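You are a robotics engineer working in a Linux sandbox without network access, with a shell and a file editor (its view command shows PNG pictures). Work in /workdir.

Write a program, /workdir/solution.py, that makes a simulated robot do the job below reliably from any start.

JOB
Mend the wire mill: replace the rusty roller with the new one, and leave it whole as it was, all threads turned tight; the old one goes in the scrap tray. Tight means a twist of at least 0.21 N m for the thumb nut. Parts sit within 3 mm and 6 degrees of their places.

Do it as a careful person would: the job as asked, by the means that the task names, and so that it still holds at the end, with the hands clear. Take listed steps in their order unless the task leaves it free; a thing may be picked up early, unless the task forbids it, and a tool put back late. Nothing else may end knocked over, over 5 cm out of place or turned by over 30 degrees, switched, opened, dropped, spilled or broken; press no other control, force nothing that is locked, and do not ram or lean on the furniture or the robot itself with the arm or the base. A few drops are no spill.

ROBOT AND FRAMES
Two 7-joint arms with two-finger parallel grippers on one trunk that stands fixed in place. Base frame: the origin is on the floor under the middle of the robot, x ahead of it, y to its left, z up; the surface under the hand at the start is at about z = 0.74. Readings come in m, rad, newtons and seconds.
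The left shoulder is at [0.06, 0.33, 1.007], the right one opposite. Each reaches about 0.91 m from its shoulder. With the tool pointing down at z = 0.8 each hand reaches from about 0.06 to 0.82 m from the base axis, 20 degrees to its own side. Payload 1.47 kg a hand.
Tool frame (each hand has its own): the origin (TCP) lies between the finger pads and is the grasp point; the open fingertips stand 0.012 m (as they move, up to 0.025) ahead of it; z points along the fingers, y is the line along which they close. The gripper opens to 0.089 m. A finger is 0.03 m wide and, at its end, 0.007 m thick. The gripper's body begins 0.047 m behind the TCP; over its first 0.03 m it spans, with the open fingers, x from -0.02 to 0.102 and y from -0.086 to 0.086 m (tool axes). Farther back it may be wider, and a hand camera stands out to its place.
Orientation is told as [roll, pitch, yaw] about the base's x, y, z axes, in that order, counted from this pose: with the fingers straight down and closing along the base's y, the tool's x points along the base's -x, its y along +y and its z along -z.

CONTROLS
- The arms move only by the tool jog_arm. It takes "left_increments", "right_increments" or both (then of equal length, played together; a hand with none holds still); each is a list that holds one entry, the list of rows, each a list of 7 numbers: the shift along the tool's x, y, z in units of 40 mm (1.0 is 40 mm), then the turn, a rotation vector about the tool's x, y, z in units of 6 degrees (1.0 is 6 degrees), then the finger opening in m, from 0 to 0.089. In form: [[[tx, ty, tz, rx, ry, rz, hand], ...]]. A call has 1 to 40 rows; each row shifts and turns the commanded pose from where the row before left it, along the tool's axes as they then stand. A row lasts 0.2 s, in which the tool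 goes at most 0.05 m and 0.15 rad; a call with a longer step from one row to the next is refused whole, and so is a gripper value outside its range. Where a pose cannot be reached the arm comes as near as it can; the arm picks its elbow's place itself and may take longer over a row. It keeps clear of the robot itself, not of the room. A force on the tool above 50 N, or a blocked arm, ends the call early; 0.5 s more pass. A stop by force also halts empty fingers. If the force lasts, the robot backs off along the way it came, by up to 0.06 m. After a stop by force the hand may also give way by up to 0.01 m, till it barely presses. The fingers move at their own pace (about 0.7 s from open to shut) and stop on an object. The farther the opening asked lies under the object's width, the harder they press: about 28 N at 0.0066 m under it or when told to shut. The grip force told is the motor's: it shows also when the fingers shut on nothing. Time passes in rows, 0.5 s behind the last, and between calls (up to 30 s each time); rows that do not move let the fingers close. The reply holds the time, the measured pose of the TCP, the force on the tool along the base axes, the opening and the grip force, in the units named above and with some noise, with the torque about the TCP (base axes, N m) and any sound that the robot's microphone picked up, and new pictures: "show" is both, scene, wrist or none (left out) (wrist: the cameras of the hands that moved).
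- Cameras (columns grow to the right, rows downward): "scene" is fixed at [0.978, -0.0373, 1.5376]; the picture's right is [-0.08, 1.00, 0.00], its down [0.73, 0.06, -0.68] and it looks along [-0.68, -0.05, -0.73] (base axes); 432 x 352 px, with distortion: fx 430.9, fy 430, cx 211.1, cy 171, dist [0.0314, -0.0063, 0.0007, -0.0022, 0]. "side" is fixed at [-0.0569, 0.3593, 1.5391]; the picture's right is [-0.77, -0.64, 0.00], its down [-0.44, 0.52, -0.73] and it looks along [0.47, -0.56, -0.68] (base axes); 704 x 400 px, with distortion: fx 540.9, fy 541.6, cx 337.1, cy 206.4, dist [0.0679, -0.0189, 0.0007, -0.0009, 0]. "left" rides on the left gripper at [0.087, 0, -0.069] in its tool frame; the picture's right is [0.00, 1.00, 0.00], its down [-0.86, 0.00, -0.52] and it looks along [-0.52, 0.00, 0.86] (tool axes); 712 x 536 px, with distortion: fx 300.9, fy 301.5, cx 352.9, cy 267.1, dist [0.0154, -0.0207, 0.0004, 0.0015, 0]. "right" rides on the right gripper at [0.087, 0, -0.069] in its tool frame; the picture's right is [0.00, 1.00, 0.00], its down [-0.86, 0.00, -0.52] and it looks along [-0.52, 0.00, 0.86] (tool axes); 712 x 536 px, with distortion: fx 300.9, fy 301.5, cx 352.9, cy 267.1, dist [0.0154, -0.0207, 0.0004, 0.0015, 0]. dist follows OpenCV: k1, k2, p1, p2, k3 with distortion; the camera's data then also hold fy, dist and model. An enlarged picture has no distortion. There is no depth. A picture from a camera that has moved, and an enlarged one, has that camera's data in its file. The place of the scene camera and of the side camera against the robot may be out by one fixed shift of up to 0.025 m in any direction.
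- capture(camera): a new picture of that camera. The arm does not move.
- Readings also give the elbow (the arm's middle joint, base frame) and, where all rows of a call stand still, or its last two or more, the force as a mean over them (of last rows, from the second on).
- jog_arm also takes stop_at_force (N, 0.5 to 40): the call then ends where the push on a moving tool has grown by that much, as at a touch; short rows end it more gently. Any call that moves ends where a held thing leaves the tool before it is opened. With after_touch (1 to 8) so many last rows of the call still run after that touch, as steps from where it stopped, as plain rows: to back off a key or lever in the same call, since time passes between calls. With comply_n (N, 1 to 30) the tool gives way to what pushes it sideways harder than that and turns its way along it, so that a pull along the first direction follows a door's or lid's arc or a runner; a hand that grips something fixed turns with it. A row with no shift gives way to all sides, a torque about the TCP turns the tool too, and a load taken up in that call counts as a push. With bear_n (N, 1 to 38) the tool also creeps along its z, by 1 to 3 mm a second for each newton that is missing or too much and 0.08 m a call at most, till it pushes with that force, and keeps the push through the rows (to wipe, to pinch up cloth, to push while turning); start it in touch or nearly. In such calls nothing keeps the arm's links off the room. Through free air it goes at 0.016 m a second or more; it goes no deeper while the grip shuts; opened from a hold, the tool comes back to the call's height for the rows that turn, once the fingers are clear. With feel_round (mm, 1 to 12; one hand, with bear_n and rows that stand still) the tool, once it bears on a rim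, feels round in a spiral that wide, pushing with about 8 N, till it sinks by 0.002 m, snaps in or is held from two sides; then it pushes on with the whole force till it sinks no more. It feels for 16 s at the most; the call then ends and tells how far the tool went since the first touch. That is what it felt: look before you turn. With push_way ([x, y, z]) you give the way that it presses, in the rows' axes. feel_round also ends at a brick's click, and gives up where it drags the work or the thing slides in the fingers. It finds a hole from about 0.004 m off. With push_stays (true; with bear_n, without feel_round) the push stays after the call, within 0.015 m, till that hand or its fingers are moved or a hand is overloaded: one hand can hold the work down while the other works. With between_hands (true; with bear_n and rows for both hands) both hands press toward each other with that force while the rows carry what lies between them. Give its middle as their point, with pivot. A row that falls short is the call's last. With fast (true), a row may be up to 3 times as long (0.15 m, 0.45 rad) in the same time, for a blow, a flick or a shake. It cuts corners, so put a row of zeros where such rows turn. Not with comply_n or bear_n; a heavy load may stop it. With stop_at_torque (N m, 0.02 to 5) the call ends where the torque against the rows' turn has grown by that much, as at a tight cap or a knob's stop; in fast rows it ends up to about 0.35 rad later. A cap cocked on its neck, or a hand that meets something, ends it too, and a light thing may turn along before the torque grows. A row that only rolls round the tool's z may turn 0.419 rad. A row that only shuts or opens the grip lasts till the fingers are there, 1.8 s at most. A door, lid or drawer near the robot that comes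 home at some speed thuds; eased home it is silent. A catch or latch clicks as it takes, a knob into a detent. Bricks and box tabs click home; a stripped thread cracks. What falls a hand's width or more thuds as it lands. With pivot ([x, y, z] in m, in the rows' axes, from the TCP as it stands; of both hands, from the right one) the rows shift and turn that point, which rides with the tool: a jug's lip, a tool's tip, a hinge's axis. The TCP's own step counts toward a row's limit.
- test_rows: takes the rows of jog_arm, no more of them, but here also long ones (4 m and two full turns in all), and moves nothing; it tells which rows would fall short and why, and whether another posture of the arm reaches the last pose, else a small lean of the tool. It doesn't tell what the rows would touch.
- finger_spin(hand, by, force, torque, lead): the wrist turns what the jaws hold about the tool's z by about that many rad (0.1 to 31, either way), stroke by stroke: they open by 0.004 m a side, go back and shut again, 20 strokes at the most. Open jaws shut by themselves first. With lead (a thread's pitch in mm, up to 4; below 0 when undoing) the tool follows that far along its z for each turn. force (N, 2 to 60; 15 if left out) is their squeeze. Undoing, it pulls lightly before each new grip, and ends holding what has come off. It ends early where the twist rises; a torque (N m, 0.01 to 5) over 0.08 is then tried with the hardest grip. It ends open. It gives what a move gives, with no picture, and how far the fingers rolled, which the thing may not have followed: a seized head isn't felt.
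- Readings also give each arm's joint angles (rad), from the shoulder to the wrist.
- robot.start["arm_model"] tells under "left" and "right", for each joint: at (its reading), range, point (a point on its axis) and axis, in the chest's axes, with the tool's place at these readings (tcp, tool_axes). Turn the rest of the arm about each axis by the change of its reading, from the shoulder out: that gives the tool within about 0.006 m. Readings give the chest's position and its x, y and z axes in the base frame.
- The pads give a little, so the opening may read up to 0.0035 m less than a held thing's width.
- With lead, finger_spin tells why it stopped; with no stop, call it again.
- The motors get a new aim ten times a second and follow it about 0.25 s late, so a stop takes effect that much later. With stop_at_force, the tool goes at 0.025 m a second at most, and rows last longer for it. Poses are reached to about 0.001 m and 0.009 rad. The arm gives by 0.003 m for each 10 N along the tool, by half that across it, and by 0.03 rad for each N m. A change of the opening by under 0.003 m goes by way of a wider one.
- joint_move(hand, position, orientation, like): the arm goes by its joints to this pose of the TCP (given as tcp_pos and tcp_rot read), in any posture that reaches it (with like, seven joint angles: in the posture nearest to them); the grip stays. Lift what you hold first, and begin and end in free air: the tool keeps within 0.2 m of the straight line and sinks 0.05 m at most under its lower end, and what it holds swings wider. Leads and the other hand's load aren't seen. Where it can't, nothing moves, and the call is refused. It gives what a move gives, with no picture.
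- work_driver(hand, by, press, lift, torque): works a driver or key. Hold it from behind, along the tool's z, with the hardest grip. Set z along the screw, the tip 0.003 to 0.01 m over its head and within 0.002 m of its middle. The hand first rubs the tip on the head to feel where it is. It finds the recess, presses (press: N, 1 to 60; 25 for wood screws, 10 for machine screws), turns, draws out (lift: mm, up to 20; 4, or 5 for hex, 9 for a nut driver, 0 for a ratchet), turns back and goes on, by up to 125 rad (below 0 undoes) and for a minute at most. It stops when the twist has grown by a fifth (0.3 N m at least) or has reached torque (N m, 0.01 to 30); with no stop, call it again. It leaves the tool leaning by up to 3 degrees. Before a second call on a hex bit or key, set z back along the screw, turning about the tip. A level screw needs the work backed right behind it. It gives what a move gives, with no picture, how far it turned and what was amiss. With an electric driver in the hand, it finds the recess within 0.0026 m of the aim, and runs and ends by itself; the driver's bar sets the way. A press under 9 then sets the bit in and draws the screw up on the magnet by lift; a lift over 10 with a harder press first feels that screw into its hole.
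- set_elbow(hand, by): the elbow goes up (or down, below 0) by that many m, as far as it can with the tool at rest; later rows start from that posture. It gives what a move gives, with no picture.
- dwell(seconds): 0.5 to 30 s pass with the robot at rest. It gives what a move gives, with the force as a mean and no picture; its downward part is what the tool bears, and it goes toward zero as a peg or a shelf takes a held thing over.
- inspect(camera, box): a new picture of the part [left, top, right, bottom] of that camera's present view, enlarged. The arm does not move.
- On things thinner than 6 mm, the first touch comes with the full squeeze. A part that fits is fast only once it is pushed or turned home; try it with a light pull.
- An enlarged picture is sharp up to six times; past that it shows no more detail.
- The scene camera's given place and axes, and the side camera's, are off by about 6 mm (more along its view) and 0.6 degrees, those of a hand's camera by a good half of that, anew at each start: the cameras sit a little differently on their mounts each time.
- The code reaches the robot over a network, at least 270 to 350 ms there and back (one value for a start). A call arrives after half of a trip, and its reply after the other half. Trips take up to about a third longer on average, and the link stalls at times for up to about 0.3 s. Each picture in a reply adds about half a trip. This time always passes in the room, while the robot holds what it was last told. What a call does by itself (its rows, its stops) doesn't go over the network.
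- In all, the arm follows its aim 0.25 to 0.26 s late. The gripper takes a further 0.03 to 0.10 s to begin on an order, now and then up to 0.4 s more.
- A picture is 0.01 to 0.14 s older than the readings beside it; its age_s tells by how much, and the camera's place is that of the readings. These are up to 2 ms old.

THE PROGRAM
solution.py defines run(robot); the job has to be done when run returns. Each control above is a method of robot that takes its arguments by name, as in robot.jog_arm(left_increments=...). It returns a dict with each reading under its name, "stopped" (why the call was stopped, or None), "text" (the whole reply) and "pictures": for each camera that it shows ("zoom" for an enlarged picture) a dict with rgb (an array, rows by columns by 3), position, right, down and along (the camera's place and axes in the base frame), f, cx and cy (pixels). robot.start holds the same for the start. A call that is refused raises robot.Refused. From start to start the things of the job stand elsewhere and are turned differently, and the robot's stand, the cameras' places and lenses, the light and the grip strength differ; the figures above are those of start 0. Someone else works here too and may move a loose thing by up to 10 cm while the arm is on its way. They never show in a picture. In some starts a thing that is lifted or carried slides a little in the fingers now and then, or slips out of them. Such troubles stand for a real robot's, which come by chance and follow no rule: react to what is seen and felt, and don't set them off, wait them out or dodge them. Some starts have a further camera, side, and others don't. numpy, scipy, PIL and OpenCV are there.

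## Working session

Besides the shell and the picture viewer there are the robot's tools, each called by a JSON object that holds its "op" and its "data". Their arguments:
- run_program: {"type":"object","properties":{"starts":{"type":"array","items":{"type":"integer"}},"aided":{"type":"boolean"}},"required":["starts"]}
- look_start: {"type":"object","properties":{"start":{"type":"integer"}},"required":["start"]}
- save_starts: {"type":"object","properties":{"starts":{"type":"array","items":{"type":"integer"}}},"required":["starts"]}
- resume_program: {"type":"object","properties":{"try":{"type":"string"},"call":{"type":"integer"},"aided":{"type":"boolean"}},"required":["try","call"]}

Start 0 reads:
t: 0.0
left_tcp_pos: [0.3709, 0.1263, 1.1469]
left_tcp_rot: [0.0, 0.0, 0.0]
left_contact_force: [-0.1, -0.6, 0.3]
left_ft_torque: [0.0, 0.02, -0.03]
left_gripper_width: 0.0885
left_grasp_force: 0.0
left_joint angles: [0.918, -0.339, -0.26, 1.85, -0.086, 1.618, -2.475]
left_elbow: [0.0411, 0.3748, 1.3034]
right_tcp_pos: [0.4027, -0.228, 1.0772]
right_tcp_rot: [0.0, 0.0, 0.0]
right_contact_force: [0.8, 0.2, 0.2]
right_ft_torque: [0.0, -0.02, -0.02]
right_gripper_width: 0.0885
right_grasp_force: 0.1
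right_joint angles: [1.354, -0.642, -0.763, 2.101, -0.428, 1.539, -2.426]
right_elbow: [0.0645, -0.48, 1.2653]
chest position: [0.0, -0.0001, 1.0071]
chest axes: [[1.0, -0.0004, 0.0], [0.0004, 1.0, 0.0], [0.0, 0.0, 1.0]]
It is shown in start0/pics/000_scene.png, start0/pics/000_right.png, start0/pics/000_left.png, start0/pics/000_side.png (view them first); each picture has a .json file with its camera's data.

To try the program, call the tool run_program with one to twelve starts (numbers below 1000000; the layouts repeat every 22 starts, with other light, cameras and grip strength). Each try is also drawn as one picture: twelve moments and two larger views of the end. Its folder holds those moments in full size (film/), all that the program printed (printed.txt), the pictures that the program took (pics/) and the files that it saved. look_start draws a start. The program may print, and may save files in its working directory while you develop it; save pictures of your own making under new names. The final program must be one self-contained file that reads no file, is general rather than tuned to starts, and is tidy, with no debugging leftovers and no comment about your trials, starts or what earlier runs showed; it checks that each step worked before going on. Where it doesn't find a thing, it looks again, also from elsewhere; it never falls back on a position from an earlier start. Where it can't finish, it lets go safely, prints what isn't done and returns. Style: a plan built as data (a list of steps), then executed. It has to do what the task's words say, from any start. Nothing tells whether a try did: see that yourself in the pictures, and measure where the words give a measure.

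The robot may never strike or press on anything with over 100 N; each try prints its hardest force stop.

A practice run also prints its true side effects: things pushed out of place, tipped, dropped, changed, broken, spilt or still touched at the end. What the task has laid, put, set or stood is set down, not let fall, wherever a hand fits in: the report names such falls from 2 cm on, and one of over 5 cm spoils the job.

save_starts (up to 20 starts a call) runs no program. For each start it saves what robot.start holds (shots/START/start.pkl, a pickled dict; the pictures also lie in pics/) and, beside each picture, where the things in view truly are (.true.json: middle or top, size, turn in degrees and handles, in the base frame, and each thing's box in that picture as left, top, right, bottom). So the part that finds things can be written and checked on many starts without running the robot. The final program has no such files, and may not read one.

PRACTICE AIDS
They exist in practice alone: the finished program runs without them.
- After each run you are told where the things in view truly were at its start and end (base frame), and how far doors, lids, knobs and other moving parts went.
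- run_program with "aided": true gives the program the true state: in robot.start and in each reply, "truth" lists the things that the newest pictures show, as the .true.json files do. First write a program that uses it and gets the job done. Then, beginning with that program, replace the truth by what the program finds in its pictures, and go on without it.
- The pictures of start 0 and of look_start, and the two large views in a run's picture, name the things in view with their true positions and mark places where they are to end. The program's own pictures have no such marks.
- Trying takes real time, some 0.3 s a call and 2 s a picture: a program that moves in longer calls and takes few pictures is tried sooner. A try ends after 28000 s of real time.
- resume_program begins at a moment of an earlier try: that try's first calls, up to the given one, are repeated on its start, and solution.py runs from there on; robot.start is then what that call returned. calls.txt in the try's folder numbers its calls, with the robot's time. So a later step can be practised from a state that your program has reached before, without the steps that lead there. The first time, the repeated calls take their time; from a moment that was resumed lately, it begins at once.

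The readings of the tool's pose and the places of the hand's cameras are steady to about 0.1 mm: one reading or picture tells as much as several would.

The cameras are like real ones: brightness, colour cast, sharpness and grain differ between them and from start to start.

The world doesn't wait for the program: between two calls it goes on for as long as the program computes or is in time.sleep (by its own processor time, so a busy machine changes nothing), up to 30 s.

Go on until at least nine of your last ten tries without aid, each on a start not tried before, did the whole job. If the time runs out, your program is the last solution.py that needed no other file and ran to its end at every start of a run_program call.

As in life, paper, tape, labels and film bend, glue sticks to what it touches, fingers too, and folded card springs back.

```bash
cd /workdir && ls -laR . | head -50 && for f in start0/pics/*.json; do echo $f; cat $f; echo; done; nproc; free -g; python3 -V
```

```text
.:
total 16
drwxr-xr-x  4 agent agent 4096 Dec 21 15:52 .
drwxr-xr-x 22 root  root  4096 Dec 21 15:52 ..
drwxr-xr-x  2 agent agent 4096 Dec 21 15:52 pics
drwxr-xr-x  3 agent agent 4096 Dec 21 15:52 start0

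./pics:
total 8
drwxr-xr-x 2 agent agent 4096 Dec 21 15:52 .
drwxr-xr-x 4 agent agent 4096 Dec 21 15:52 ..

./start0:
total 12
drwxr-xr-x 3 agent agent 4096 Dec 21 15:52 .
drwxr-xr-x 4 agent agent 4096 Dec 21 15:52 ..
drwxr-xr-x 2 agent agent 4096 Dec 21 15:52 pics

./start0/pics:
total 1592
drwxr-xr-x 2 agent agent   4096 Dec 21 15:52 .
drwxr-xr-x 3 agent agent   4096 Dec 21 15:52 ..
-rw-r--r-- 1 agent agent    274 Jan  1  1970 000_left.json
-rw-r--r-- 1 agent agent 506550 Jan  1  1970 000_left.png
-rw-r--r-- 1 agent agent    271 Jan  1  1970 000_right.json
-rw-r--r-- 1 agent agent 488260 Jan  1  1970 000_right.png
-rw-r--r-- 1 agent agent    277 Jan  1  1970 000_scene.json
-rw-r--r-- 1 agent agent 219400 Jan  1  1970 000_scene.png
-rw-r--r-- 1 agent agent    278 Jan  1  1970 000_side.json
-rw-r--r-- 1 agent agent 384990 Jan  1  1970 000_side.png
start0/pics/000_left.json
{"position": [0.2845, 0.1253, 1.2168], "right": [0.0019, 1.0, 0.0002], "down": [0.8555, -0.0017, 0.5179], "along": [0.5179, -0.0009, -0.8555], "f": 300.9, "cx": 352.9, "cy": 267.1, "fy": 301.5, "dist": [0.0154, -0.0207, 0.0004, 0.0015, 0], "model": "radial", "age_s": 0.037}
start0/pics/000_right.json
{"position": [0.3161, -0.2277, 1.1464], "right": [0.0018, 1.0, 0.0], "down": [0.8556, -0.0016, 0.5177], "along": [0.5177, -0.001, -0.8556], "f": 300.9, "cx": 352.9, "cy": 267.1, "fy": 301.5, "dist": [0.0154, -0.0207, 0.0004, 0.0015, 0], "model": "radial", "age_s": 0.043}
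start0/pics/000_scene.json
{"position": [0.978, -0.0373, 1.5376], "right": [-0.0801, 0.9968, 0.0], "down": [0.7271, 0.0584, -0.6841], "along": [-0.6819, -0.0548, -0.7294], "f": 430.9, "cx": 211.1, "cy": 171.0, "fy": 430.0, "dist": [0.0314, -0.0063, 0.0007, -0.0022, 0], "model": "radial", "age_s": 0.035}
start0/pics/000_side.json
{"position": [-0.0569, 0.3593, 1.5391], "right": [-0.7658, -0.643, 0.0], "down": [-0.4364, 0.5197, -0.7345], "along": [0.4723, -0.5625, -0.6786], "f": 540.9, "cx": 337.1, "cy": 206.4, "fy": 541.6, "dist": [0.0679, -0.0189, 0.0007, -0.0009, 0], "model": "radial", "age_s": 0.039}
2
               total        used        free      shared  buff/cache   available
Mem:               3           0           3           0           0           3
Swap:              0           0           0
Python 3.13.15
```

View /workdir/start0/pics/000_scene.png

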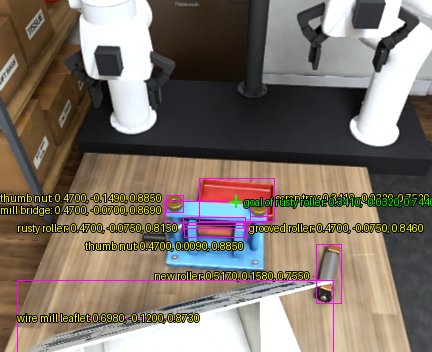

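View /workdir/start0/pics/000_right.png

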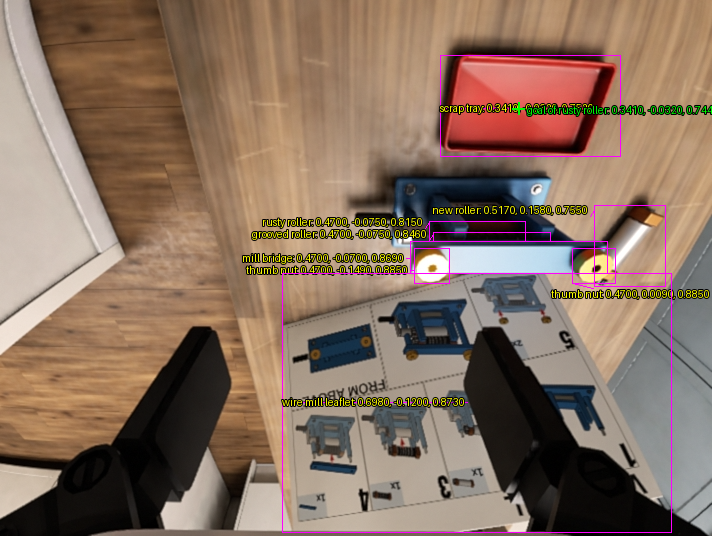

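View /workdir/start0/pics/000_left.png

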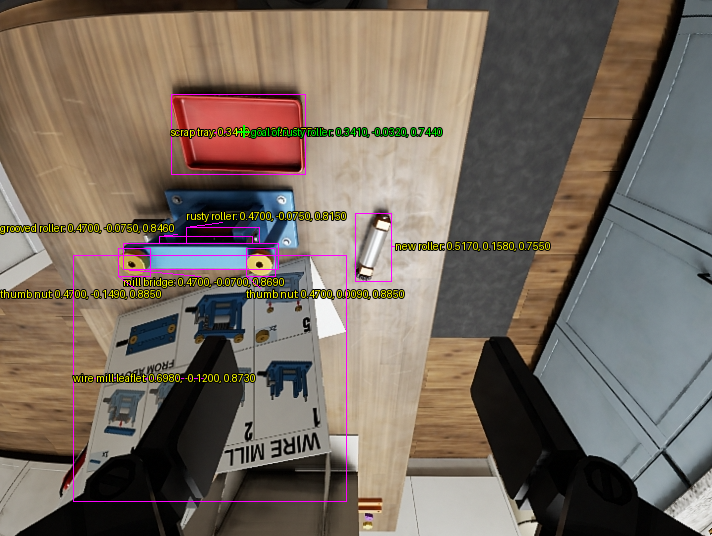

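View /workdir/start0/pics/000_side.png

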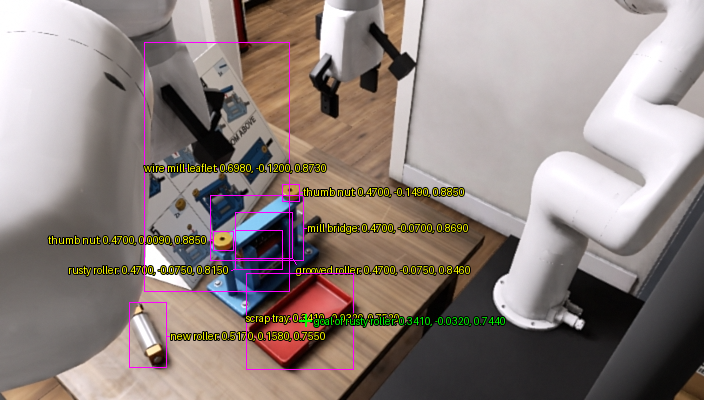

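{"op": "save_starts", "data": {"starts": [0,1,2,3,4,5,6,7,8,9,10,11,12,13,14,15,16,17,18,19]}}

```text
shots/0: start.pkl, pics/000_scene.true.json, pics/000_right.true.json, pics/000_left.true.json, pics/000_side.true.json
shots/1: start.pkl, pics/000_scene.true.json, pics/000_right.true.json, pics/000_left.true.json, pics/000_side.true.json
shots/2: start.pkl, pics/000_scene.true.json, pics/000_right.true.json, pics/000_left.true.json, pics/000_side.true.json
shots/3: start.pkl, pics/000_scene.true.json, pics/000_right.true.json, pics/000_left.true.json, pics/000_side.true.json
shots/4: start.pkl, pics/000_scene.true.json, pics/000_right.true.json, pics/000_left.true.json, pics/000_side.true.json
shots/5: start.pkl, pics/000_scene.true.json, pics/000_right.true.json, pics/000_left.true.json, pics/000_side.true.json
shots/6: start.pkl, pics/000_scene.true.json, pics/000_right.true.json, pics/000_left.true.json, pics/000_side.true.json
shots/7: start.pkl, pics/000_scene.true.json, pics/000_right.true.json, pics/000_left.true.json, pics/000_side.true.json
shots/8: start.pkl, pics/000_scene.true.json, pics/000_right.true.json, pics/000_left.true.json, pics/000_side.true.json
shots/9: start.pkl, pics/000_scene.true.json, pics/000_right.true.json, pics/000_left.true.json, pics/000_side.true.json
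shots/10: start.pkl, pics/000_scene.true.json, pics/000_right.true.json, pics/000_left.true.json, pics/000_side.true.json
shots/11: start.pkl, pics/000_scene.true.json, pics/000_right.true.json, pics/000_left.true.json, pics/000_side.true.json
shots/12: start.pkl, pics/000_scene.true.json, pics/000_right.true.json, pics/000_left.true.json, pics/000_side.true.json
shots/13: start.pkl, pics/000_scene.true.json, pics/000_right.true.json, pics/000_left.true.json, pics/000_side.true.json
shots/14: start.pkl, pics/000_scene.true.json, pics/000_right.true.json, pics/000_left.true.json, pics/000_side.true.json
shots/15: start.pkl, pics/000_scene.true.json, pics/000_right.true.json, pics/000_left.true.json, pics/000_side.true.json
shots/16: start.pkl, pics/000_scene.true.json, pics/000_right.true.json, pics/000_left.true.json, pics/000_side.true.json
shots/17: start.pkl, pics/000_scene.true.json, pics/000_right.true.json, pics/000_left.true.json, pics/000_side.true.json
shots/18: start.pkl, pics/000_scene.true.json, pics/000_right.true.json, pics/000_left.true.json, pics/000_side.true.json
shots/19: start.pkl, pics/000_scene.true.json, pics/000_right.true.json, pics/000_left.true.json, pics/000_side.true.json
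```

{"op": "save_starts", "data": {"starts": [20,21]}}

```text
shots/20: start.pkl, pics/000_scene.true.json, pics/000_right.true.json, pics/000_left.true.json, pics/000_side.true.json
shots/21: start.pkl, pics/000_scene.true.json, pics/000_right.true.json, pics/000_left.true.json, pics/000_side.true.json
```

```bash
cd /workdir && ls -R shots/0 && cat shots/0/pics/000_left.true.json && python3 -c "
import pickle
d=pickle.load(open('shots/0/start.pkl','rb'))
for k,v in d.items():
    if k=='pictures':
        for c,p in v.items(): print(c,{a:(b.shape if a=='rgb' else b) for a,b in p.items()})
    else: print(k,':',v)
"; pip list 2>/dev/null
```

```text
shots/0:
pics
start.pkl

shots/0/pics:
000_left.json
000_left.png
000_left.true.json
000_right.json
000_right.png
000_right.true.json
000_scene.json
000_scene.png
000_scene.true.json
000_side.json
000_side.png
000_side.true.json
{"time_s": 0.0, "things": [{"name": "new roller", "centre": [0.517, 0.158, 0.755], "size": [0.121, 0.03, 0.03], "yaw": -16.0, "tilt": 0, "foot_top_z": [0.74, 0.77], "box": [355, 213, 391, 281]}, {"name": "grooved roller", "centre": [0.47, -0.075, 0.846], "size": [0.121, 0.03, 0.03], "yaw": -90.0, "tilt": 0, "foot_top_z": [0.83, 0.861], "box": [159, 236, 252, 243]}, {"name": "mill bridge", "centre": [0.47, -0.07, 0.869], "size": [0.19, 0.032, 0.016], "yaw": -90.0, "tilt": 0, "foot_top_z": [0.861, 0.877], "box": [123, 243, 278, 269]}, {"name": "thumb nut", "centre": [0.47, 0.009, 0.885], "size": [0.032, 0.032, 0.017], "yaw": -90.0, "tilt": 0, "foot_top_z": [0.877, 0.894], "box": [246, 248, 275, 276]}, {"name": "thumb nut", "centre": [0.47, -0.149, 0.885], "size": [0.032, 0.032, 0.017], "yaw": -90.0, "tilt": 0, "foot_top_z": [0.877, 0.894], "box": [118, 248, 150, 276]}, {"name": "rusty roller", "centre":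 [0.47, -0.075, 0.815], "size": [0.121, 0.03, 0.03], "yaw": -90.0, "tilt": 0, "foot_top_z": [0.8, 0.83], "box": [186, 227, 259, 243]}, {"name": "scrap", "top": [0.341, -0.032, 0.744], "size": [0.164, 0.089], "yaw": -92.0}, {"name": "scrap tray", "centre": [0.341, -0.032, 0.752], "size": [0.17, 0.095, 0.024], "yaw": -92.0, "tilt": 0, "foot_top_z": [0.74, 0.764], "box": [171, 94, 305, 174]}, {"name": "wire mill leaflet", "centre": [0.698, -0.12, 0.873], "size": [0.42, 0.193, 0.265], "yaw": -71.0, "tilt": 0, "foot_top_z": [0.74, 1.005], "box": [73, 255, 346, 501]}]}stopped : None
text : t: 0.0
left_tcp_pos: [0.3709, 0.1263, 1.1469]
left_tcp_rot: [0.0, 0.0, 0.0]
left_contact_force: [-0.1, -0.6, 0.3]
left_ft_torque: [0.0, 0.02, -0.03]
left_gripper_width: 0.0885
left_grasp_force: 0.0
left_joint angles: [0.918, -0.339, -0.26, 1.85, -0.086, 1.618, -2.475]
left_elbow: [0.0411, 0.3748, 1.3034]
right_tcp_pos: [0.4027, -0.228, 1.0772]
right_tcp_rot: [0.0, 0.0, 0.0]
right_contact_force: [0.8, 0.2, 0.2]
right_ft_torque: [0.0, -0.02, -0.02]
right_gripper_width: 0.0885
right_grasp_force: 0.1
right_joint angles: [1.354, -0.642, -0.763, 2.101, -0.428, 1.539, -2.426]
right_elbow: [0.0645, -0.48, 1.2653]
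chest position: [0.0, -0.0001, 1.0071]
chest axes: [[1.0, -0.0004, 0.0], [0.0004, 1.0, 0.0], [0.0, 0.0, 1.0]]
t : 0.0
left_tcp_pos : [0.3709, 0.1263, 1.1469]
left_tcp_rot : [0.0, 0.0, 0.0]
left_contact_force : [-0.1, -0.6, 0.3]
left_ft_torque : [0.0, 0.02, -0.03]
left_gripper_width : 0.0885
left_grasp_force : 0.0
left_joint angles : [0.918, -0.339, -0.26, 1.85, -0.086, 1.618, -2.475]
left_elbow : [0.0411, 0.3748, 1.3034]
right_tcp_pos : [0.4027, -0.228, 1.0772]
right_tcp_rot : [0.0, 0.0, 0.0]
right_contact_force : [0.8, 0.2, 0.2]
right_ft_torque : [0.0, -0.02, -0.02]
right_gripper_width : 0.0885
right_grasp_force : 0.1
right_joint angles : [1.354, -0.642, -0.763, 2.101, -0.428, 1.539, -2.426]
right_elbow : [0.0645, -0.48, 1.2653]
chest position : [0.0, -0.0001, 1.0071]
chest axes : [[1.0, -0.0004, 0.0], [0.0004, 1.0, 0.0], [0.0, 0.0, 1.0]]
scene {'position': array([ 0.978 , -0.0373,  1.5376]), 'right': array([-0.0801,  0.9968,  0.    ]), 'down': array([ 0.7271,  0.0584, -0.6841]), 'along': array([-0.6819, -0.0548, -0.7294]), 'f': 430.9, 'cx': 211.1, 'cy': 171.0, 'fy': 430.0, 'dist': array([ 0.0314, -0.0063,  0.0007, -0.0022,  0.    ]), 'model': 'radial', 'age_s': 0.035, 'rgb': (352, 432, 3)}
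right {'position': array([ 0.3161, -0.2277,  1.1464]), 'right': array([0.0018, 1.    , 0.    ]), 'down': array([ 0.8556, -0.0016,  0.5177]), 'along': array([ 0.5177, -0.001 , -0.8556]), 'f': 300.9, 'cx': 352.9, 'cy': 267.1, 'fy': 301.5, 'dist': array([ 0.0154, -0.0207,  0.0004,  0.0015,  0.    ]), 'model': 'radial', 'age_s': 0.043, 'rgb': (536, 712, 3)}
left {'position': array([0.2845, 0.1253, 1.2168]), 'right': array([1.9e-03, 1.0e+00, 2.0e-04]), 'down': array([ 0.8555, -0.0017,  0.5179]), 'along': array([ 0.5179, -0.0009, -0.8555]), 'f': 300.9, 'cx': 352.9, 'cy': 267.1, 'fy': 301.5, 'dist': array([ 0.0154, -0.0207,  0.0004,  0.0015,  0.    ]), 'model': 'radial', 'age_s': 0.037, 'rgb': (536, 712, 3)}
side {'position': array([-0.0569,  0.3593,  1.5391]), 'right': array([-0.7658, -0.643 ,  0.    ]), 'down': array([-0.4364,  0.5197, -0.7345]), 'along': array([ 0.4723, -0.5625, -0.6786]), 'f': 540.9, 'cx': 337.1, 'cy': 206.4, 'fy': 541.6, 'dist': array([ 0.0679, -0.0189,  0.0007, -0.0009,  0.    ]), 'model': 'radial', 'age_s': 0.039, 'rgb': (400, 704, 3)}
arm_model : {'left': {'at': [0.91752, -0.3379, -0.26075, 1.8504, -0.08604, 1.61844, -2.47523], 'range': [[-3.05433, 3.05433], [-2.02458, 2.05949], [-3.05433, 3.05433], [-0.05236, 3.15905], [-3.05433, 3.05433], [-1.65806, 3.10669], [-3.05433, 3.05433]], 'point': [[0.06, 0.33, 0.0], [0.06, 0.33, 0.0], [0.001, 0.4071, 0.2764], [0.0408, 0.3774, 0.2932], [0.3108, 0.1732, 0.3867], [0.3108, 0.1732, 0.3867], [0.3706, 0.1263, 0.2897]], 'axis': [[0.0, 0.0, -1.0], [0.7941, 0.6078, 0.0], [0.2015, -0.2632, -0.9435], [0.6194, 0.7804, -0.0855], [-0.7849, 0.6178, -0.0475], [0.6185, 0.7858, 0.0004], [-0.0002, -0.0004, 1.0]], 'slides': [False, False, False, False, False, False, False], 'tcp': [0.3706, 0.1263, 0.1399], 'tool_axes': [[-1.0, 0.0004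, -0.0002], [0.0004, 1.0, 0.0004], [0.0002, 0.0004, -1.0]]}, 'right': {'at': [1.3542, -0.64228, -0.76271, 2.10173, -0.42708, 1.53851, -2.42583], 'range': [[-3.05433, 3.05433], [-2.02458, 2.05949], [-3.05433, 3.05433], [-0.05236, 3.15905], [-3.05433, 3.05433], [-1.65806, 3.10669], [-3.05433, 3.05433]], 'point': [[0.06, -0.33, 0.0], [0.06, -0.33, 0.0], [0.0223, -0.5014, 0.2346], [0.0642, -0.4795, 0.2573], [0.3454, -0.2777, 0.3169], [0.3454, -0.2777, 0.3169], [0.4027, -0.2278, 0.2199]], 'axis': [[0.0, 0.0, 1.0], [-0.9766, 0.2149, 0.0], [-0.1288, -0.5851, 0.8007], [-0.5871, 0.6957, 0.4139], [0.7544, 0.6557, -0.032], [-0.656, 0.7547, -0.0001], [0.0003, 0.0001, -1.0]], 'slides': [False, False, False, False, False, False, False], 'tcp': [0.4028, -0.2278, 0.0701], 'tool_axes': [[-1.0, 0.0002, -0.0003], [0.0002, 1.0, 0.0001], [0.0003, 0.0001, -1.0]]}}
```

```bash
cd /workdir && cat > /tmp/summ.py <<'E'
import json,glob,pickle
for s in range(22):
    d=pickle.load(open(f'shots/{s}/start.pkl','rb'))
    things={}
    for f in sorted(glob.glob(f'shots/{s}/pics/*.true.json')):
        for t in json.load(open(f))['things']:
            k=(t['name'],tuple(t.get('centre',t.get('top'))))
            things[k]=t
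    print('---',s,list(d['pictures']),d['left_tcp_pos'],d['left_tcp_rot'],d['right_tcp_pos'],d['right_tcp_rot'],d['chest position'])
    for k,t in sorted(things.items()):
        if t['name']=='scrap': continue
        print('   ',t['name'],k[1],t['size'],t['yaw'],t.get('tilt'),t.get('foot_top_z'))
E
python3 /tmp/summ.py
```

```text
--- 0 ['scene', 'right', 'left', 'side'] [0.3709, 0.1263, 1.1469] [0.0, 0.0, 0.0] [0.4027, -0.228, 1.0772] [0.0, 0.0, 0.0] [0.0, -0.0001, 1.0071]
    grooved roller (0.47, -0.075, 0.846) [0.121, 0.03, 0.03] -90.0 0 [0.83, 0.861]
    mill bridge (0.47, -0.07, 0.869) [0.19, 0.032, 0.016] -90.0 0 [0.861, 0.877]
    new roller (0.517, 0.158, 0.755) [0.121, 0.03, 0.03] -16.0 0 [0.74, 0.77]
    rusty roller (0.47, -0.075, 0.815) [0.121, 0.03, 0.03] -90.0 0 [0.8, 0.83]
    scrap tray (0.341, -0.032, 0.752) [0.17, 0.095, 0.024] -92.0 0 [0.74, 0.764]
    thumb nut (0.47, -0.149, 0.885) [0.032, 0.032, 0.017] -90.0 0 [0.877, 0.894]
    thumb nut (0.47, 0.009, 0.885) [0.032, 0.032, 0.017] -90.0 0 [0.877, 0.894]
    wire mill leaflet (0.698, -0.12, 0.873) [0.42, 0.193, 0.265] -71.0 0 [0.74, 1.005]
--- 1 ['scene', 'right', 'left', 'side'] [0.3527, 0.1706, 1.1008] [0.0, 0.0, 0.0] [0.3744, -0.1146, 1.1334] [0.0, 0.0, 0.0] [-0.0, 0.0001, 1.0068]
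    grooved roller (0.632, 0.103, 0.846) [0.121, 0.03, 0.03] -45.0 0 [0.83, 0.861]
    mill bridge (0.629, 0.106, 0.869) [0.19, 0.032, 0.016] -45.0 0 [0.861, 0.877]
    new roller (0.525, 0.26, 0.755) [0.121, 0.03, 0.03] -5.0 0 [0.74, 0.77]
    rusty roller (0.632, 0.103, 0.815) [0.121, 0.03, 0.03] -45.0 0 [0.8, 0.83]
    thumb nut (0.573, 0.162, 0.885) [0.032, 0.032, 0.017] -45.0 0 [0.877, 0.894]
    thumb nut (0.685, 0.05, 0.885) [0.032, 0.032, 0.017] -45.0 0 [0.877, 0.894]
--- 2 ['scene', 'right', 'left', 'side'] [0.3877, -0.0555, 1.0915] [0.0, 0.0, 0.0] [0.355, -0.5016, 1.1233] [0.0, 0.0, 0.0] [0.0, 0.0001, 1.007]
    grooved roller (0.52, -0.325, 0.846) [0.121, 0.03, 0.03] -90.0 0 [0.83, 0.861]
    mill bridge (0.52, -0.32, 0.869) [0.19, 0.032, 0.016] -90.0 0 [0.861, 0.877]
    new roller (0.503, -0.147, 0.755) [0.121, 0.03, 0.03] 40.0 0 [0.74, 0.77]
    rusty roller (0.52, -0.325, 0.815) [0.121, 0.03, 0.03] -90.0 0 [0.8, 0.83]
    scrap tray (0.385, -0.545, 0.752) [0.17, 0.095, 0.024] -90.0 0 [0.74, 0.764]
    thumb nut (0.52, -0.399, 0.885) [0.032, 0.032, 0.017] -90.0 0 [0.877, 0.894]
    thumb nut (0.52, -0.241, 0.885) [0.032, 0.032, 0.017] -90.0 0 [0.877, 0.894]
--- 3 ['scene', 'right', 'left', 'side'] [0.3468, 0.1818, 1.106] [0.0, 0.0, 0.0] [0.3759, -0.1101, 1.0947] [0.0, 0.0, 0.0] [0.0001, 0.0, 1.0069]
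    grooved roller (0.52, 0.075, 0.846) [0.121, 0.03, 0.03] -90.0 0 [0.83, 0.861]
    mill bridge (0.52, 0.08, 0.869) [0.19, 0.032, 0.016] -90.0 0 [0.861, 0.877]
    new roller (0.637, -0.032, 0.755) [0.121, 0.03, 0.03] -87.0 0 [0.74, 0.77]
    rusty roller (0.52, 0.075, 0.815) [0.121, 0.03, 0.03] -90.0 0 [0.8, 0.83]
    scrap tray (0.385, -0.145, 0.752) [0.17, 0.095, 0.024] -90.0 0 [0.74, 0.764]
    thumb nut (0.52, 0.001, 0.885) [0.032, 0.032, 0.017] -90.0 0 [0.877, 0.894]
    thumb nut (0.52, 0.159, 0.885) [0.032, 0.032, 0.017] -90.0 0 [0.877, 0.894]
--- 4 ['scene', 'right', 'left', 'side'] [0.3933, 0.2442, 1.1312] [0.0, -0.002, 0.0] [0.3729, -0.1197, 1.0986] [0.0, 0.0, 0.001] [0.0001, -0.0, 1.0071]
    grooved roller (0.52, 0.075, 0.846) [0.121, 0.03, 0.03] -90.0 0 [0.83, 0.861]
    mill bridge (0.52, 0.08, 0.869) [0.19, 0.032, 0.016] -90.0 0 [0.861, 0.877]
    new roller (0.398, 0.191, 0.755) [0.121, 0.03, 0.03] -128.0 0 [0.74, 0.77]
    rusty roller (0.52, 0.075, 0.815) [0.121, 0.03, 0.03] -90.0 0 [0.8, 0.83]
    scrap tray (0.385, -0.145, 0.752) [0.17, 0.095, 0.024] -90.0 0 [0.74, 0.764]
    thumb nut (0.52, 0.001, 0.885) [0.032, 0.032, 0.017] -90.0 0 [0.877, 0.894]
    thumb nut (0.52, 0.159, 0.885) [0.032, 0.032, 0.017] -90.0 0 [0.877, 0.894]
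--- 5 ['scene', 'right', 'left', 'side'] [0.3162, 0.231, 1.1391] [0.0, 0.0, 0.0] [0.3815, -0.0881, 1.0891] [0.0, 0.0, 0.0] [-0.0, 0.0, 1.007]
    grooved roller (0.632, 0.103, 0.846) [0.121, 0.03, 0.03] -45.0 0 [0.83, 0.861]
    mill bridge (0.629, 0.106, 0.869) [0.19, 0.032, 0.016] -45.0 0 [0.861, 0.877]
    new roller (0.307, 0.202, 0.755) [0.121, 0.03, 0.03] 69.0 0 [0.74, 0.77]
    rusty roller (0.632, 0.103, 0.815) [0.121, 0.03, 0.03] -45.0 0 [0.8, 0.83]
    thumb nut (0.573, 0.162, 0.885) [0.032, 0.032, 0.017] -45.0 0 [0.877, 0.894]
    thumb nut (0.685, 0.05, 0.885) [0.032, 0.032, 0.017] -45.0 0 [0.877, 0.894]
--- 6 ['scene', 'right', 'left', 'side'] [0.3797, 0.2647, 1.0954] [0.0, 0.0, 0.0] [0.3756, -0.1118, 1.0745] [0.0, 0.0, 0.0] [0.0001, 0.0001, 1.0072]
    grooved roller (0.668, 0.138, 0.846) [0.121, 0.03, 0.03] -45.0 0 [0.83, 0.861]
    mill bridge (0.665, 0.141, 0.869) [0.19, 0.032, 0.016] -45.0 0 [0.861, 0.877]
    new roller (0.54, 0.078, 0.755) [0.121, 0.03, 0.03] -89.0 0 [0.74, 0.77]
    rusty roller (0.668, 0.138, 0.815) [0.121, 0.03, 0.03] -45.0 0 [0.8, 0.83]
    thumb nut (0.609, 0.197, 0.885) [0.032, 0.032, 0.017] -45.0 0 [0.877, 0.894]
    thumb nut (0.721, 0.086, 0.885) [0.032, 0.032, 0.017] -45.0 0 [0.877, 0.894]
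--- 7 ['scene', 'right', 'left', 'side'] [0.384, 0.2582, 1.0959] [0.0, 0.0, 0.0] [0.3847, -0.073, 1.1729] [0.0, 0.0, 0.0] [-0.0, -0.0, 1.007]
    grooved roller (0.668, 0.138, 0.846) [0.121, 0.03, 0.03] -45.0 0 [0.83, 0.861]
    mill bridge (0.665, 0.142, 0.869) [0.19, 0.032, 0.016] -45.0 0 [0.861, 0.877]
    new roller (0.453, 0.266, 0.755) [0.121, 0.03, 0.03] -20.0 0 [0.74, 0.77]
    rusty roller (0.668, 0.138, 0.815) [0.121, 0.03, 0.03] -45.0 0 [0.8, 0.83]
    scrap tray (0.561, 0.103, 0.752) [0.17, 0.095, 0.024] 133.0 0 [0.74, 0.764]
    thumb nut (0.609, 0.197, 0.885) [0.032, 0.032, 0.017] -45.0 0 [0.877, 0.894]
    thumb nut (0.721, 0.086, 0.885) [0.032, 0.032, 0.017] -45.0 0 [0.877, 0.894]
--- 8 ['scene', 'right', 'left', 'side'] [0.3205, 0.2248, 1.1352] [0.0, 0.0, 0.0] [0.3717, -0.1234, 1.0955] [-0.001, 0.0, 0.0] [0.0, -0.0002, 1.007]
    grooved roller (0.52, 0.075, 0.846) [0.121, 0.03, 0.03] -90.0 0 [0.83, 0.861]
    mill bridge (0.52, 0.08, 0.869) [0.19, 0.032, 0.016] -90.0 0 [0.861, 0.877]
    new roller (0.632, 0.194, 0.755) [0.121, 0.03, 0.03] 67.0 0 [0.74, 0.77]
    rusty roller (0.52, 0.075, 0.815) [0.121, 0.03, 0.03] -90.0 0 [0.8, 0.83]
    scrap tray (0.385, -0.145, 0.752) [0.17, 0.095, 0.024] -90.0 0 [0.74, 0.764]
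    thumb nut (0.52, 0.001, 0.885) [0.032, 0.032, 0.017] -90.0 0 [0.877, 0.894]
    thumb nut (0.52, 0.159, 0.885) [0.032, 0.032, 0.017] -90.0 0 [0.877, 0.894]
--- 9 ['scene', 'right', 'left', 'side'] [0.3454, 0.1845, 1.1215] [0.0, 0.0, 0.0] [0.372, -0.1231, 1.0888] [0.0, 0.0, -0.002] [0.0, 0.0, 1.0071]
    grooved roller (0.47, 0.025, 0.846) [0.121, 0.03, 0.03] -90.0 0 [0.83, 0.861]
    mill bridge (0.47, 0.03, 0.869) [0.19, 0.032, 0.016] -90.0 0 [0.861, 0.877]
    new roller (0.508, 0.198, 0.755) [0.121, 0.03, 0.03] 32.0 0 [0.74, 0.77]
    rusty roller (0.47, 0.025, 0.815) [0.121, 0.03, 0.03] -90.0 0 [0.8, 0.83]
    scrap tray (0.335, -0.195, 0.752) [0.17, 0.095, 0.024] -90.0 0 [0.74, 0.764]
    thumb nut (0.47, -0.049, 0.885) [0.032, 0.032, 0.017] -90.0 0 [0.877, 0.894]
    thumb nut (0.47, 0.109, 0.885) [0.032, 0.032, 0.017] -90.0 0 [0.877, 0.894]
--- 10 ['scene', 'right', 'left', 'side'] [0.3489, 0.1777, 1.1576] [0.0, 0.0, -0.002] [0.3698, -0.1291, 1.1735] [0.0, 0.0, 0.0] [0.0001, 0.0001, 1.0071]
    grooved roller (0.47, 0.025, 0.846) [0.121, 0.03, 0.03] -90.0 0 [0.83, 0.861]
    mill bridge (0.47, 0.03, 0.869) [0.19, 0.032, 0.016] -90.0 0 [0.861, 0.877]
    new roller (0.565, 0.212, 0.755) [0.121, 0.03, 0.03] -134.0 0 [0.74, 0.77]
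    rusty roller (0.47, 0.025, 0.815) [0.121, 0.03, 0.03] -90.0 0 [0.8, 0.83]
    scrap tray (0.335, -0.195, 0.752) [0.17, 0.095, 0.024] -90.0 0 [0.74, 0.764]
    thumb nut (0.47, -0.049, 0.885) [0.032, 0.032, 0.017] -90.0 0 [0.877, 0.894]
    thumb nut (0.47, 0.109, 0.885) [0.032, 0.032, 0.017] -90.0 0 [0.877, 0.894]
--- 11 ['scene', 'right', 'left', 'side'] [0.3427, 0.1892, 1.1319] [0.0, 0.0, 0.0] [0.3794, -0.0974, 1.0884] [0.0, 0.0, 0.0] [-0.0, 0.0, 1.0069]
    grooved roller (0.668, 0.138, 0.846) [0.121, 0.03, 0.03] -45.0 0 [0.83, 0.861]
    mill bridge (0.665, 0.141, 0.869) [0.19, 0.032, 0.016] -45.0 0 [0.861, 0.877]
    new roller (0.494, 0.245, 0.755) [0.121, 0.03, 0.03] -139.0 0 [0.74, 0.77]
    rusty roller (0.668, 0.138, 0.815) [0.121, 0.03, 0.03] -45.0 0 [0.8, 0.83]
    thumb nut (0.609, 0.197, 0.885) [0.032, 0.032, 0.017] -45.0 0 [0.877, 0.894]
    thumb nut (0.721, 0.086, 0.885) [0.032, 0.032, 0.017] -45.0 0 [0.877, 0.894]
--- 12 ['scene', 'right', 'left', 'side'] [0.4174, 0.1998, 1.1297] [0.0, 0.0, 0.0] [0.3762, -0.1091, 1.1736] [0.0, 0.0, 0.0] [-0.0001, -0.0001, 1.0069]
    grooved roller (0.47, 0.025, 0.846) [0.121, 0.03, 0.03] -90.0 0 [0.83, 0.861]
    mill bridge (0.47, 0.03, 0.869) [0.19, 0.032, 0.016] -90.0 0 [0.861, 0.877]
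    new roller (0.36, 0.176, 0.755) [0.121, 0.03, 0.03] 54.0 0 [0.74, 0.77]
    rusty roller (0.47, 0.025, 0.815) [0.121, 0.03, 0.03] -90.0 0 [0.8, 0.83]
    scrap tray (0.335, -0.195, 0.752) [0.17, 0.095, 0.024] -90.0 0 [0.74, 0.764]
    thumb nut (0.47, -0.049, 0.885) [0.032, 0.032, 0.017] -90.0 0 [0.877, 0.894]
    thumb nut (0.47, 0.109, 0.885) [0.032, 0.032, 0.017] -90.0 0 [0.877, 0.894]
    wire mill leaflet (0.734, 0.131, 0.873) [0.42, 0.193, 0.265] -107.0 0 [0.74, 1.005]
--- 13 ['scene', 'right', 'left', 'side'] [0.3652, 0.1414, 1.0889] [0.0, 0.0, 0.0] [0.4049, -0.2237, 1.0781] [0.0, 0.0, -0.001] [0.0002, 0.0, 1.007]
    grooved roller (0.62, -0.025, 0.846) [0.121, 0.03, 0.03] -90.0 0 [0.83, 0.861]
    mill bridge (0.62, -0.02, 0.869) [0.19, 0.032, 0.016] -90.0 0 [0.861, 0.877]
    new roller (0.55, 0.203, 0.755) [0.121, 0.03, 0.03] -68.0 0 [0.74, 0.77]
    rusty roller (0.62, -0.025, 0.815) [0.121, 0.03, 0.03] -90.0 0 [0.8, 0.83]
    scrap tray (0.485, -0.245, 0.752) [0.17, 0.095, 0.024] -90.0 0 [0.74, 0.764]
    thumb nut (0.62, -0.099, 0.885) [0.032, 0.032, 0.017] -90.0 0 [0.877, 0.894]
    thumb nut (0.62, 0.059, 0.885) [0.032, 0.032, 0.017] -90.0 0 [0.877, 0.894]
--- 14 ['scene', 'right', 'left', 'side'] [0.3399, 0.1945, 1.1171] [0.0, 0.0, 0.0] [0.377, -0.1054, 1.0878] [0.0, 0.0, 0.0] [-0.0001, 0.0001, 1.0068]
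    grooved roller (0.668, 0.138, 0.846) [0.121, 0.03, 0.03] -45.0 0 [0.83, 0.861]
    mill bridge (0.665, 0.141, 0.869) [0.19, 0.032, 0.016] -45.0 0 [0.861, 0.877]
    new roller (0.432, 0.216, 0.755) [0.121, 0.03, 0.03] 180.0 0 [0.74, 0.77]
    rusty roller (0.668, 0.138, 0.815) [0.121, 0.03, 0.03] -45.0 0 [0.8, 0.83]
    thumb nut (0.609, 0.197, 0.885) [0.032, 0.032, 0.017] -45.0 0 [0.877, 0.894]
    thumb nut (0.721, 0.086, 0.885) [0.032, 0.032, 0.017] -45.0 0 [0.877, 0.894]
--- 15 ['scene', 'right', 'left', 'side'] [0.3393, 0.1957, 1.1319] [0.0, 0.0, 0.0] [0.3847, -0.0728, 1.1588] [0.0, 0.0, 0.0] [0.0, 0.0, 1.007]
    grooved roller (0.668, 0.138, 0.846) [0.121, 0.03, 0.03] -45.0 0 [0.83, 0.861]
    mill bridge (0.665, 0.142, 0.869) [0.19, 0.032, 0.016] -45.0 0 [0.861, 0.877]
    new roller (0.576, 0.072, 0.755) [0.121, 0.03, 0.03] -23.0 0 [0.74, 0.77]
    rusty roller (0.668, 0.138, 0.815) [0.121, 0.03, 0.03] -45.0 0 [0.8, 0.83]
    thumb nut (0.609, 0.197, 0.885) [0.032, 0.032, 0.017] -45.0 0 [0.877, 0.894]
    thumb nut (0.721, 0.086, 0.885) [0.032, 0.032, 0.017] -45.0 0 [0.877, 0.894]
--- 16 ['scene', 'right', 'left', 'side'] [0.3765, 0.109, 1.1742] [0.0, 0.0, 0.0] [0.4071, -0.2198, 1.0844] [0.0, 0.0, 0.0] [-0.0, -0.0, 1.0069]
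    grooved roller (0.62, -0.025, 0.846) [0.121, 0.03, 0.03] -90.0 0 [0.83, 0.861]
    mill bridge (0.62, -0.02, 0.869) [0.19, 0.032, 0.016] -90.0 0 [0.861, 0.877]
    new roller (0.547, 0.244, 0.755) [0.121, 0.03, 0.03] 167.0 0 [0.74, 0.77]
    rusty roller (0.62, -0.025, 0.815) [0.121, 0.03, 0.03] -90.0 0 [0.8, 0.83]
    scrap tray (0.485, -0.245, 0.752) [0.17, 0.095, 0.024] -90.0 0 [0.74, 0.764]
    thumb nut (0.62, -0.099, 0.885) [0.032, 0.032, 0.017] -90.0 0 [0.877, 0.894]
    thumb nut (0.62, 0.059, 0.885) [0.032, 0.032, 0.017] -90.0 0 [0.877, 0.894]
--- 17 ['scene', 'right', 'left', 'side'] [0.372, 0.1224, 1.1107] [0.0, 0.0, 0.0] [0.3536, -0.1681, 1.1573] [0.0, 0.0, 0.0] [-0.0001, 0.0, 1.0068]
    grooved roller (0.668, -0.074, 0.846) [0.121, 0.03, 0.03] -45.0 0 [0.83, 0.861]
    mill bridge (0.665, -0.071, 0.869) [0.19, 0.032, 0.016] -45.0 0 [0.861, 0.877]
    new roller (0.534, 0.061, 0.755) [0.121, 0.03, 0.03] 93.0 0 [0.74, 0.77]
    rusty roller (0.668, -0.074, 0.815) [0.121, 0.03, 0.03] -45.0 0 [0.8, 0.83]
    thumb nut (0.609, -0.015, 0.885) [0.032, 0.032, 0.017] -45.0 0 [0.877, 0.894]
    thumb nut (0.721, -0.126, 0.885) [0.032, 0.032, 0.017] -45.0 0 [0.877, 0.894]
--- 18 ['scene', 'right', 'left', 'side'] [0.3705, 0.2774, 1.1074] [0.0, 0.0, 0.0] [0.3718, -0.1228, 1.1483] [0.0, 0.0, 0.0] [-0.0001, -0.0001, 1.007]
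    grooved roller (0.668, 0.138, 0.846) [0.121, 0.03, 0.03] -45.0 0 [0.83, 0.861]
    mill bridge (0.665, 0.142, 0.869) [0.19, 0.032, 0.016] -45.0 0 [0.861, 0.877]
    new roller (0.441, 0.124, 0.755) [0.121, 0.03, 0.03] 24.0 0 [0.74, 0.77]
    rusty roller (0.668, 0.138, 0.815) [0.121, 0.03, 0.03] -45.0 0 [0.8, 0.83]
    thumb nut (0.609, 0.197, 0.885) [0.032, 0.032, 0.017] -45.0 0 [0.877, 0.894]
    thumb nut (0.721, 0.086, 0.885) [0.032, 0.032, 0.017] -45.0 0 [0.877, 0.894]
--- 19 ['scene', 'right', 'left', 'side'] [0.3667, 0.1373, 1.132] [0.0, 0.0, 0.0] [0.3945, -0.2417, 1.0871] [0.0, 0.0, 0.0] [-0.0001, -0.0, 1.0072]
    grooved roller (0.47, -0.075, 0.846) [0.121, 0.03, 0.03] -90.0 0 [0.83, 0.861]
    mill bridge (0.47, -0.07, 0.869) [0.19, 0.032, 0.016] -90.0 0 [0.861, 0.877]
    new roller (0.322, 0.163, 0.755) [0.121, 0.03, 0.03] -56.0 0 [0.74, 0.77]
    rusty roller (0.47, -0.075, 0.815) [0.121, 0.03, 0.03] -90.0 0 [0.8, 0.83]
    scrap tray (0.358, -0.139, 0.752) [0.17, 0.095, 0.024] 95.0 0 [0.74, 0.764]
    thumb nut (0.47, -0.149, 0.885) [0.032, 0.032, 0.017] -90.0 0 [0.877, 0.894]
    thumb nut (0.47, 0.009, 0.885) [0.032, 0.032, 0.017] -90.0 0 [0.877, 0.894]
    wire mill leaflet (0.687, -0.049, 0.873) [0.42, 0.193, 0.265] -105.0 0 [0.74, 1.005]
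--- 20 ['scene', 'right', 'left', 'side'] [0.3179, -0.0412, 1.1371] [0.0, 0.0, -0.001] [0.3057, -0.4171, 1.1557] [0.0, 0.0, 0.0] [-0.0, -0.0, 1.007]
    grooved roller (0.52, -0.425, 0.846) [0.121, 0.03, 0.03] -90.0 0 [0.83, 0.861]
    mill bridge (0.52, -0.42, 0.869) [0.19, 0.032, 0.016] -90.0 0 [0.861, 0.877]
    new roller (0.45, -0.228, 0.755) [0.121, 0.03, 0.03] 89.0 0 [0.74, 0.77]
    rusty roller (0.52, -0.425, 0.815) [0.121, 0.03, 0.03] -90.0 0 [0.8, 0.83]
    thumb nut (0.52, -0.499, 0.885) [0.032, 0.032, 0.017] -90.0 0 [0.877, 0.894]
    thumb nut (0.52, -0.341, 0.885) [0.032, 0.032, 0.017] -90.0 0 [0.877, 0.894]
--- 21 ['scene', 'right', 'left', 'side'] [0.355, 0.1653, 1.1466] [0.0, 0.0, 0.0] [0.3836, -0.0789, 1.0722] [0.0, 0.0, 0.0] [-0.0001, -0.0001, 1.007]
    grooved roller (0.632, 0.103, 0.846) [0.121, 0.03, 0.03] -45.0 0 [0.83, 0.861]
    mill bridge (0.629, 0.106, 0.869) [0.19, 0.032, 0.016] -45.0 0 [0.861, 0.877]
    new roller (0.411, 0.094, 0.755) [0.121, 0.03, 0.03] 106.0 0 [0.74, 0.77]
    rusty roller (0.632, 0.103, 0.815) [0.121, 0.03, 0.03] -45.0 0 [0.8, 0.83]
    thumb nut (0.573, 0.162, 0.885) [0.032, 0.032, 0.017] -45.0 0 [0.877, 0.894]
    thumb nut (0.685, 0.05, 0.885) [0.032, 0.032, 0.017] -45.0 0 [0.877, 0.894]
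```

```bash
cd /workdir && mkdir -p v && cat > /tmp/mont.py <<'E'
import pickle,numpy as np,cv2
for g in range(0,22,4):
    rows=[]
    for s in range(g,min(g+4,22)):
        d=pickle.load(open(f'shots/{s}/start.pkl','rb'))
        ims=[]
        for c in ['scene','left','right','side']:
            im=d['pictures'][c]['rgb']
            h=360; im=cv2.resize(im,(int(im.shape[1]*h/im.shape[0]),h),interpolation=cv2.INTER_AREA)
            ims.append(im)
        r=np.hstack(ims)
        r=cv2.resize(r,(2000,360))
        cv2.putText(r,str(s),(5,30),0,1,(255,255,0),2)
        rows.append(r)
    cv2.imwrite(f'v/m{g}.png',np.vstack(rows)[:,:,::-1])
E
python3 /tmp/mont.py
```

```text
(no output)
```

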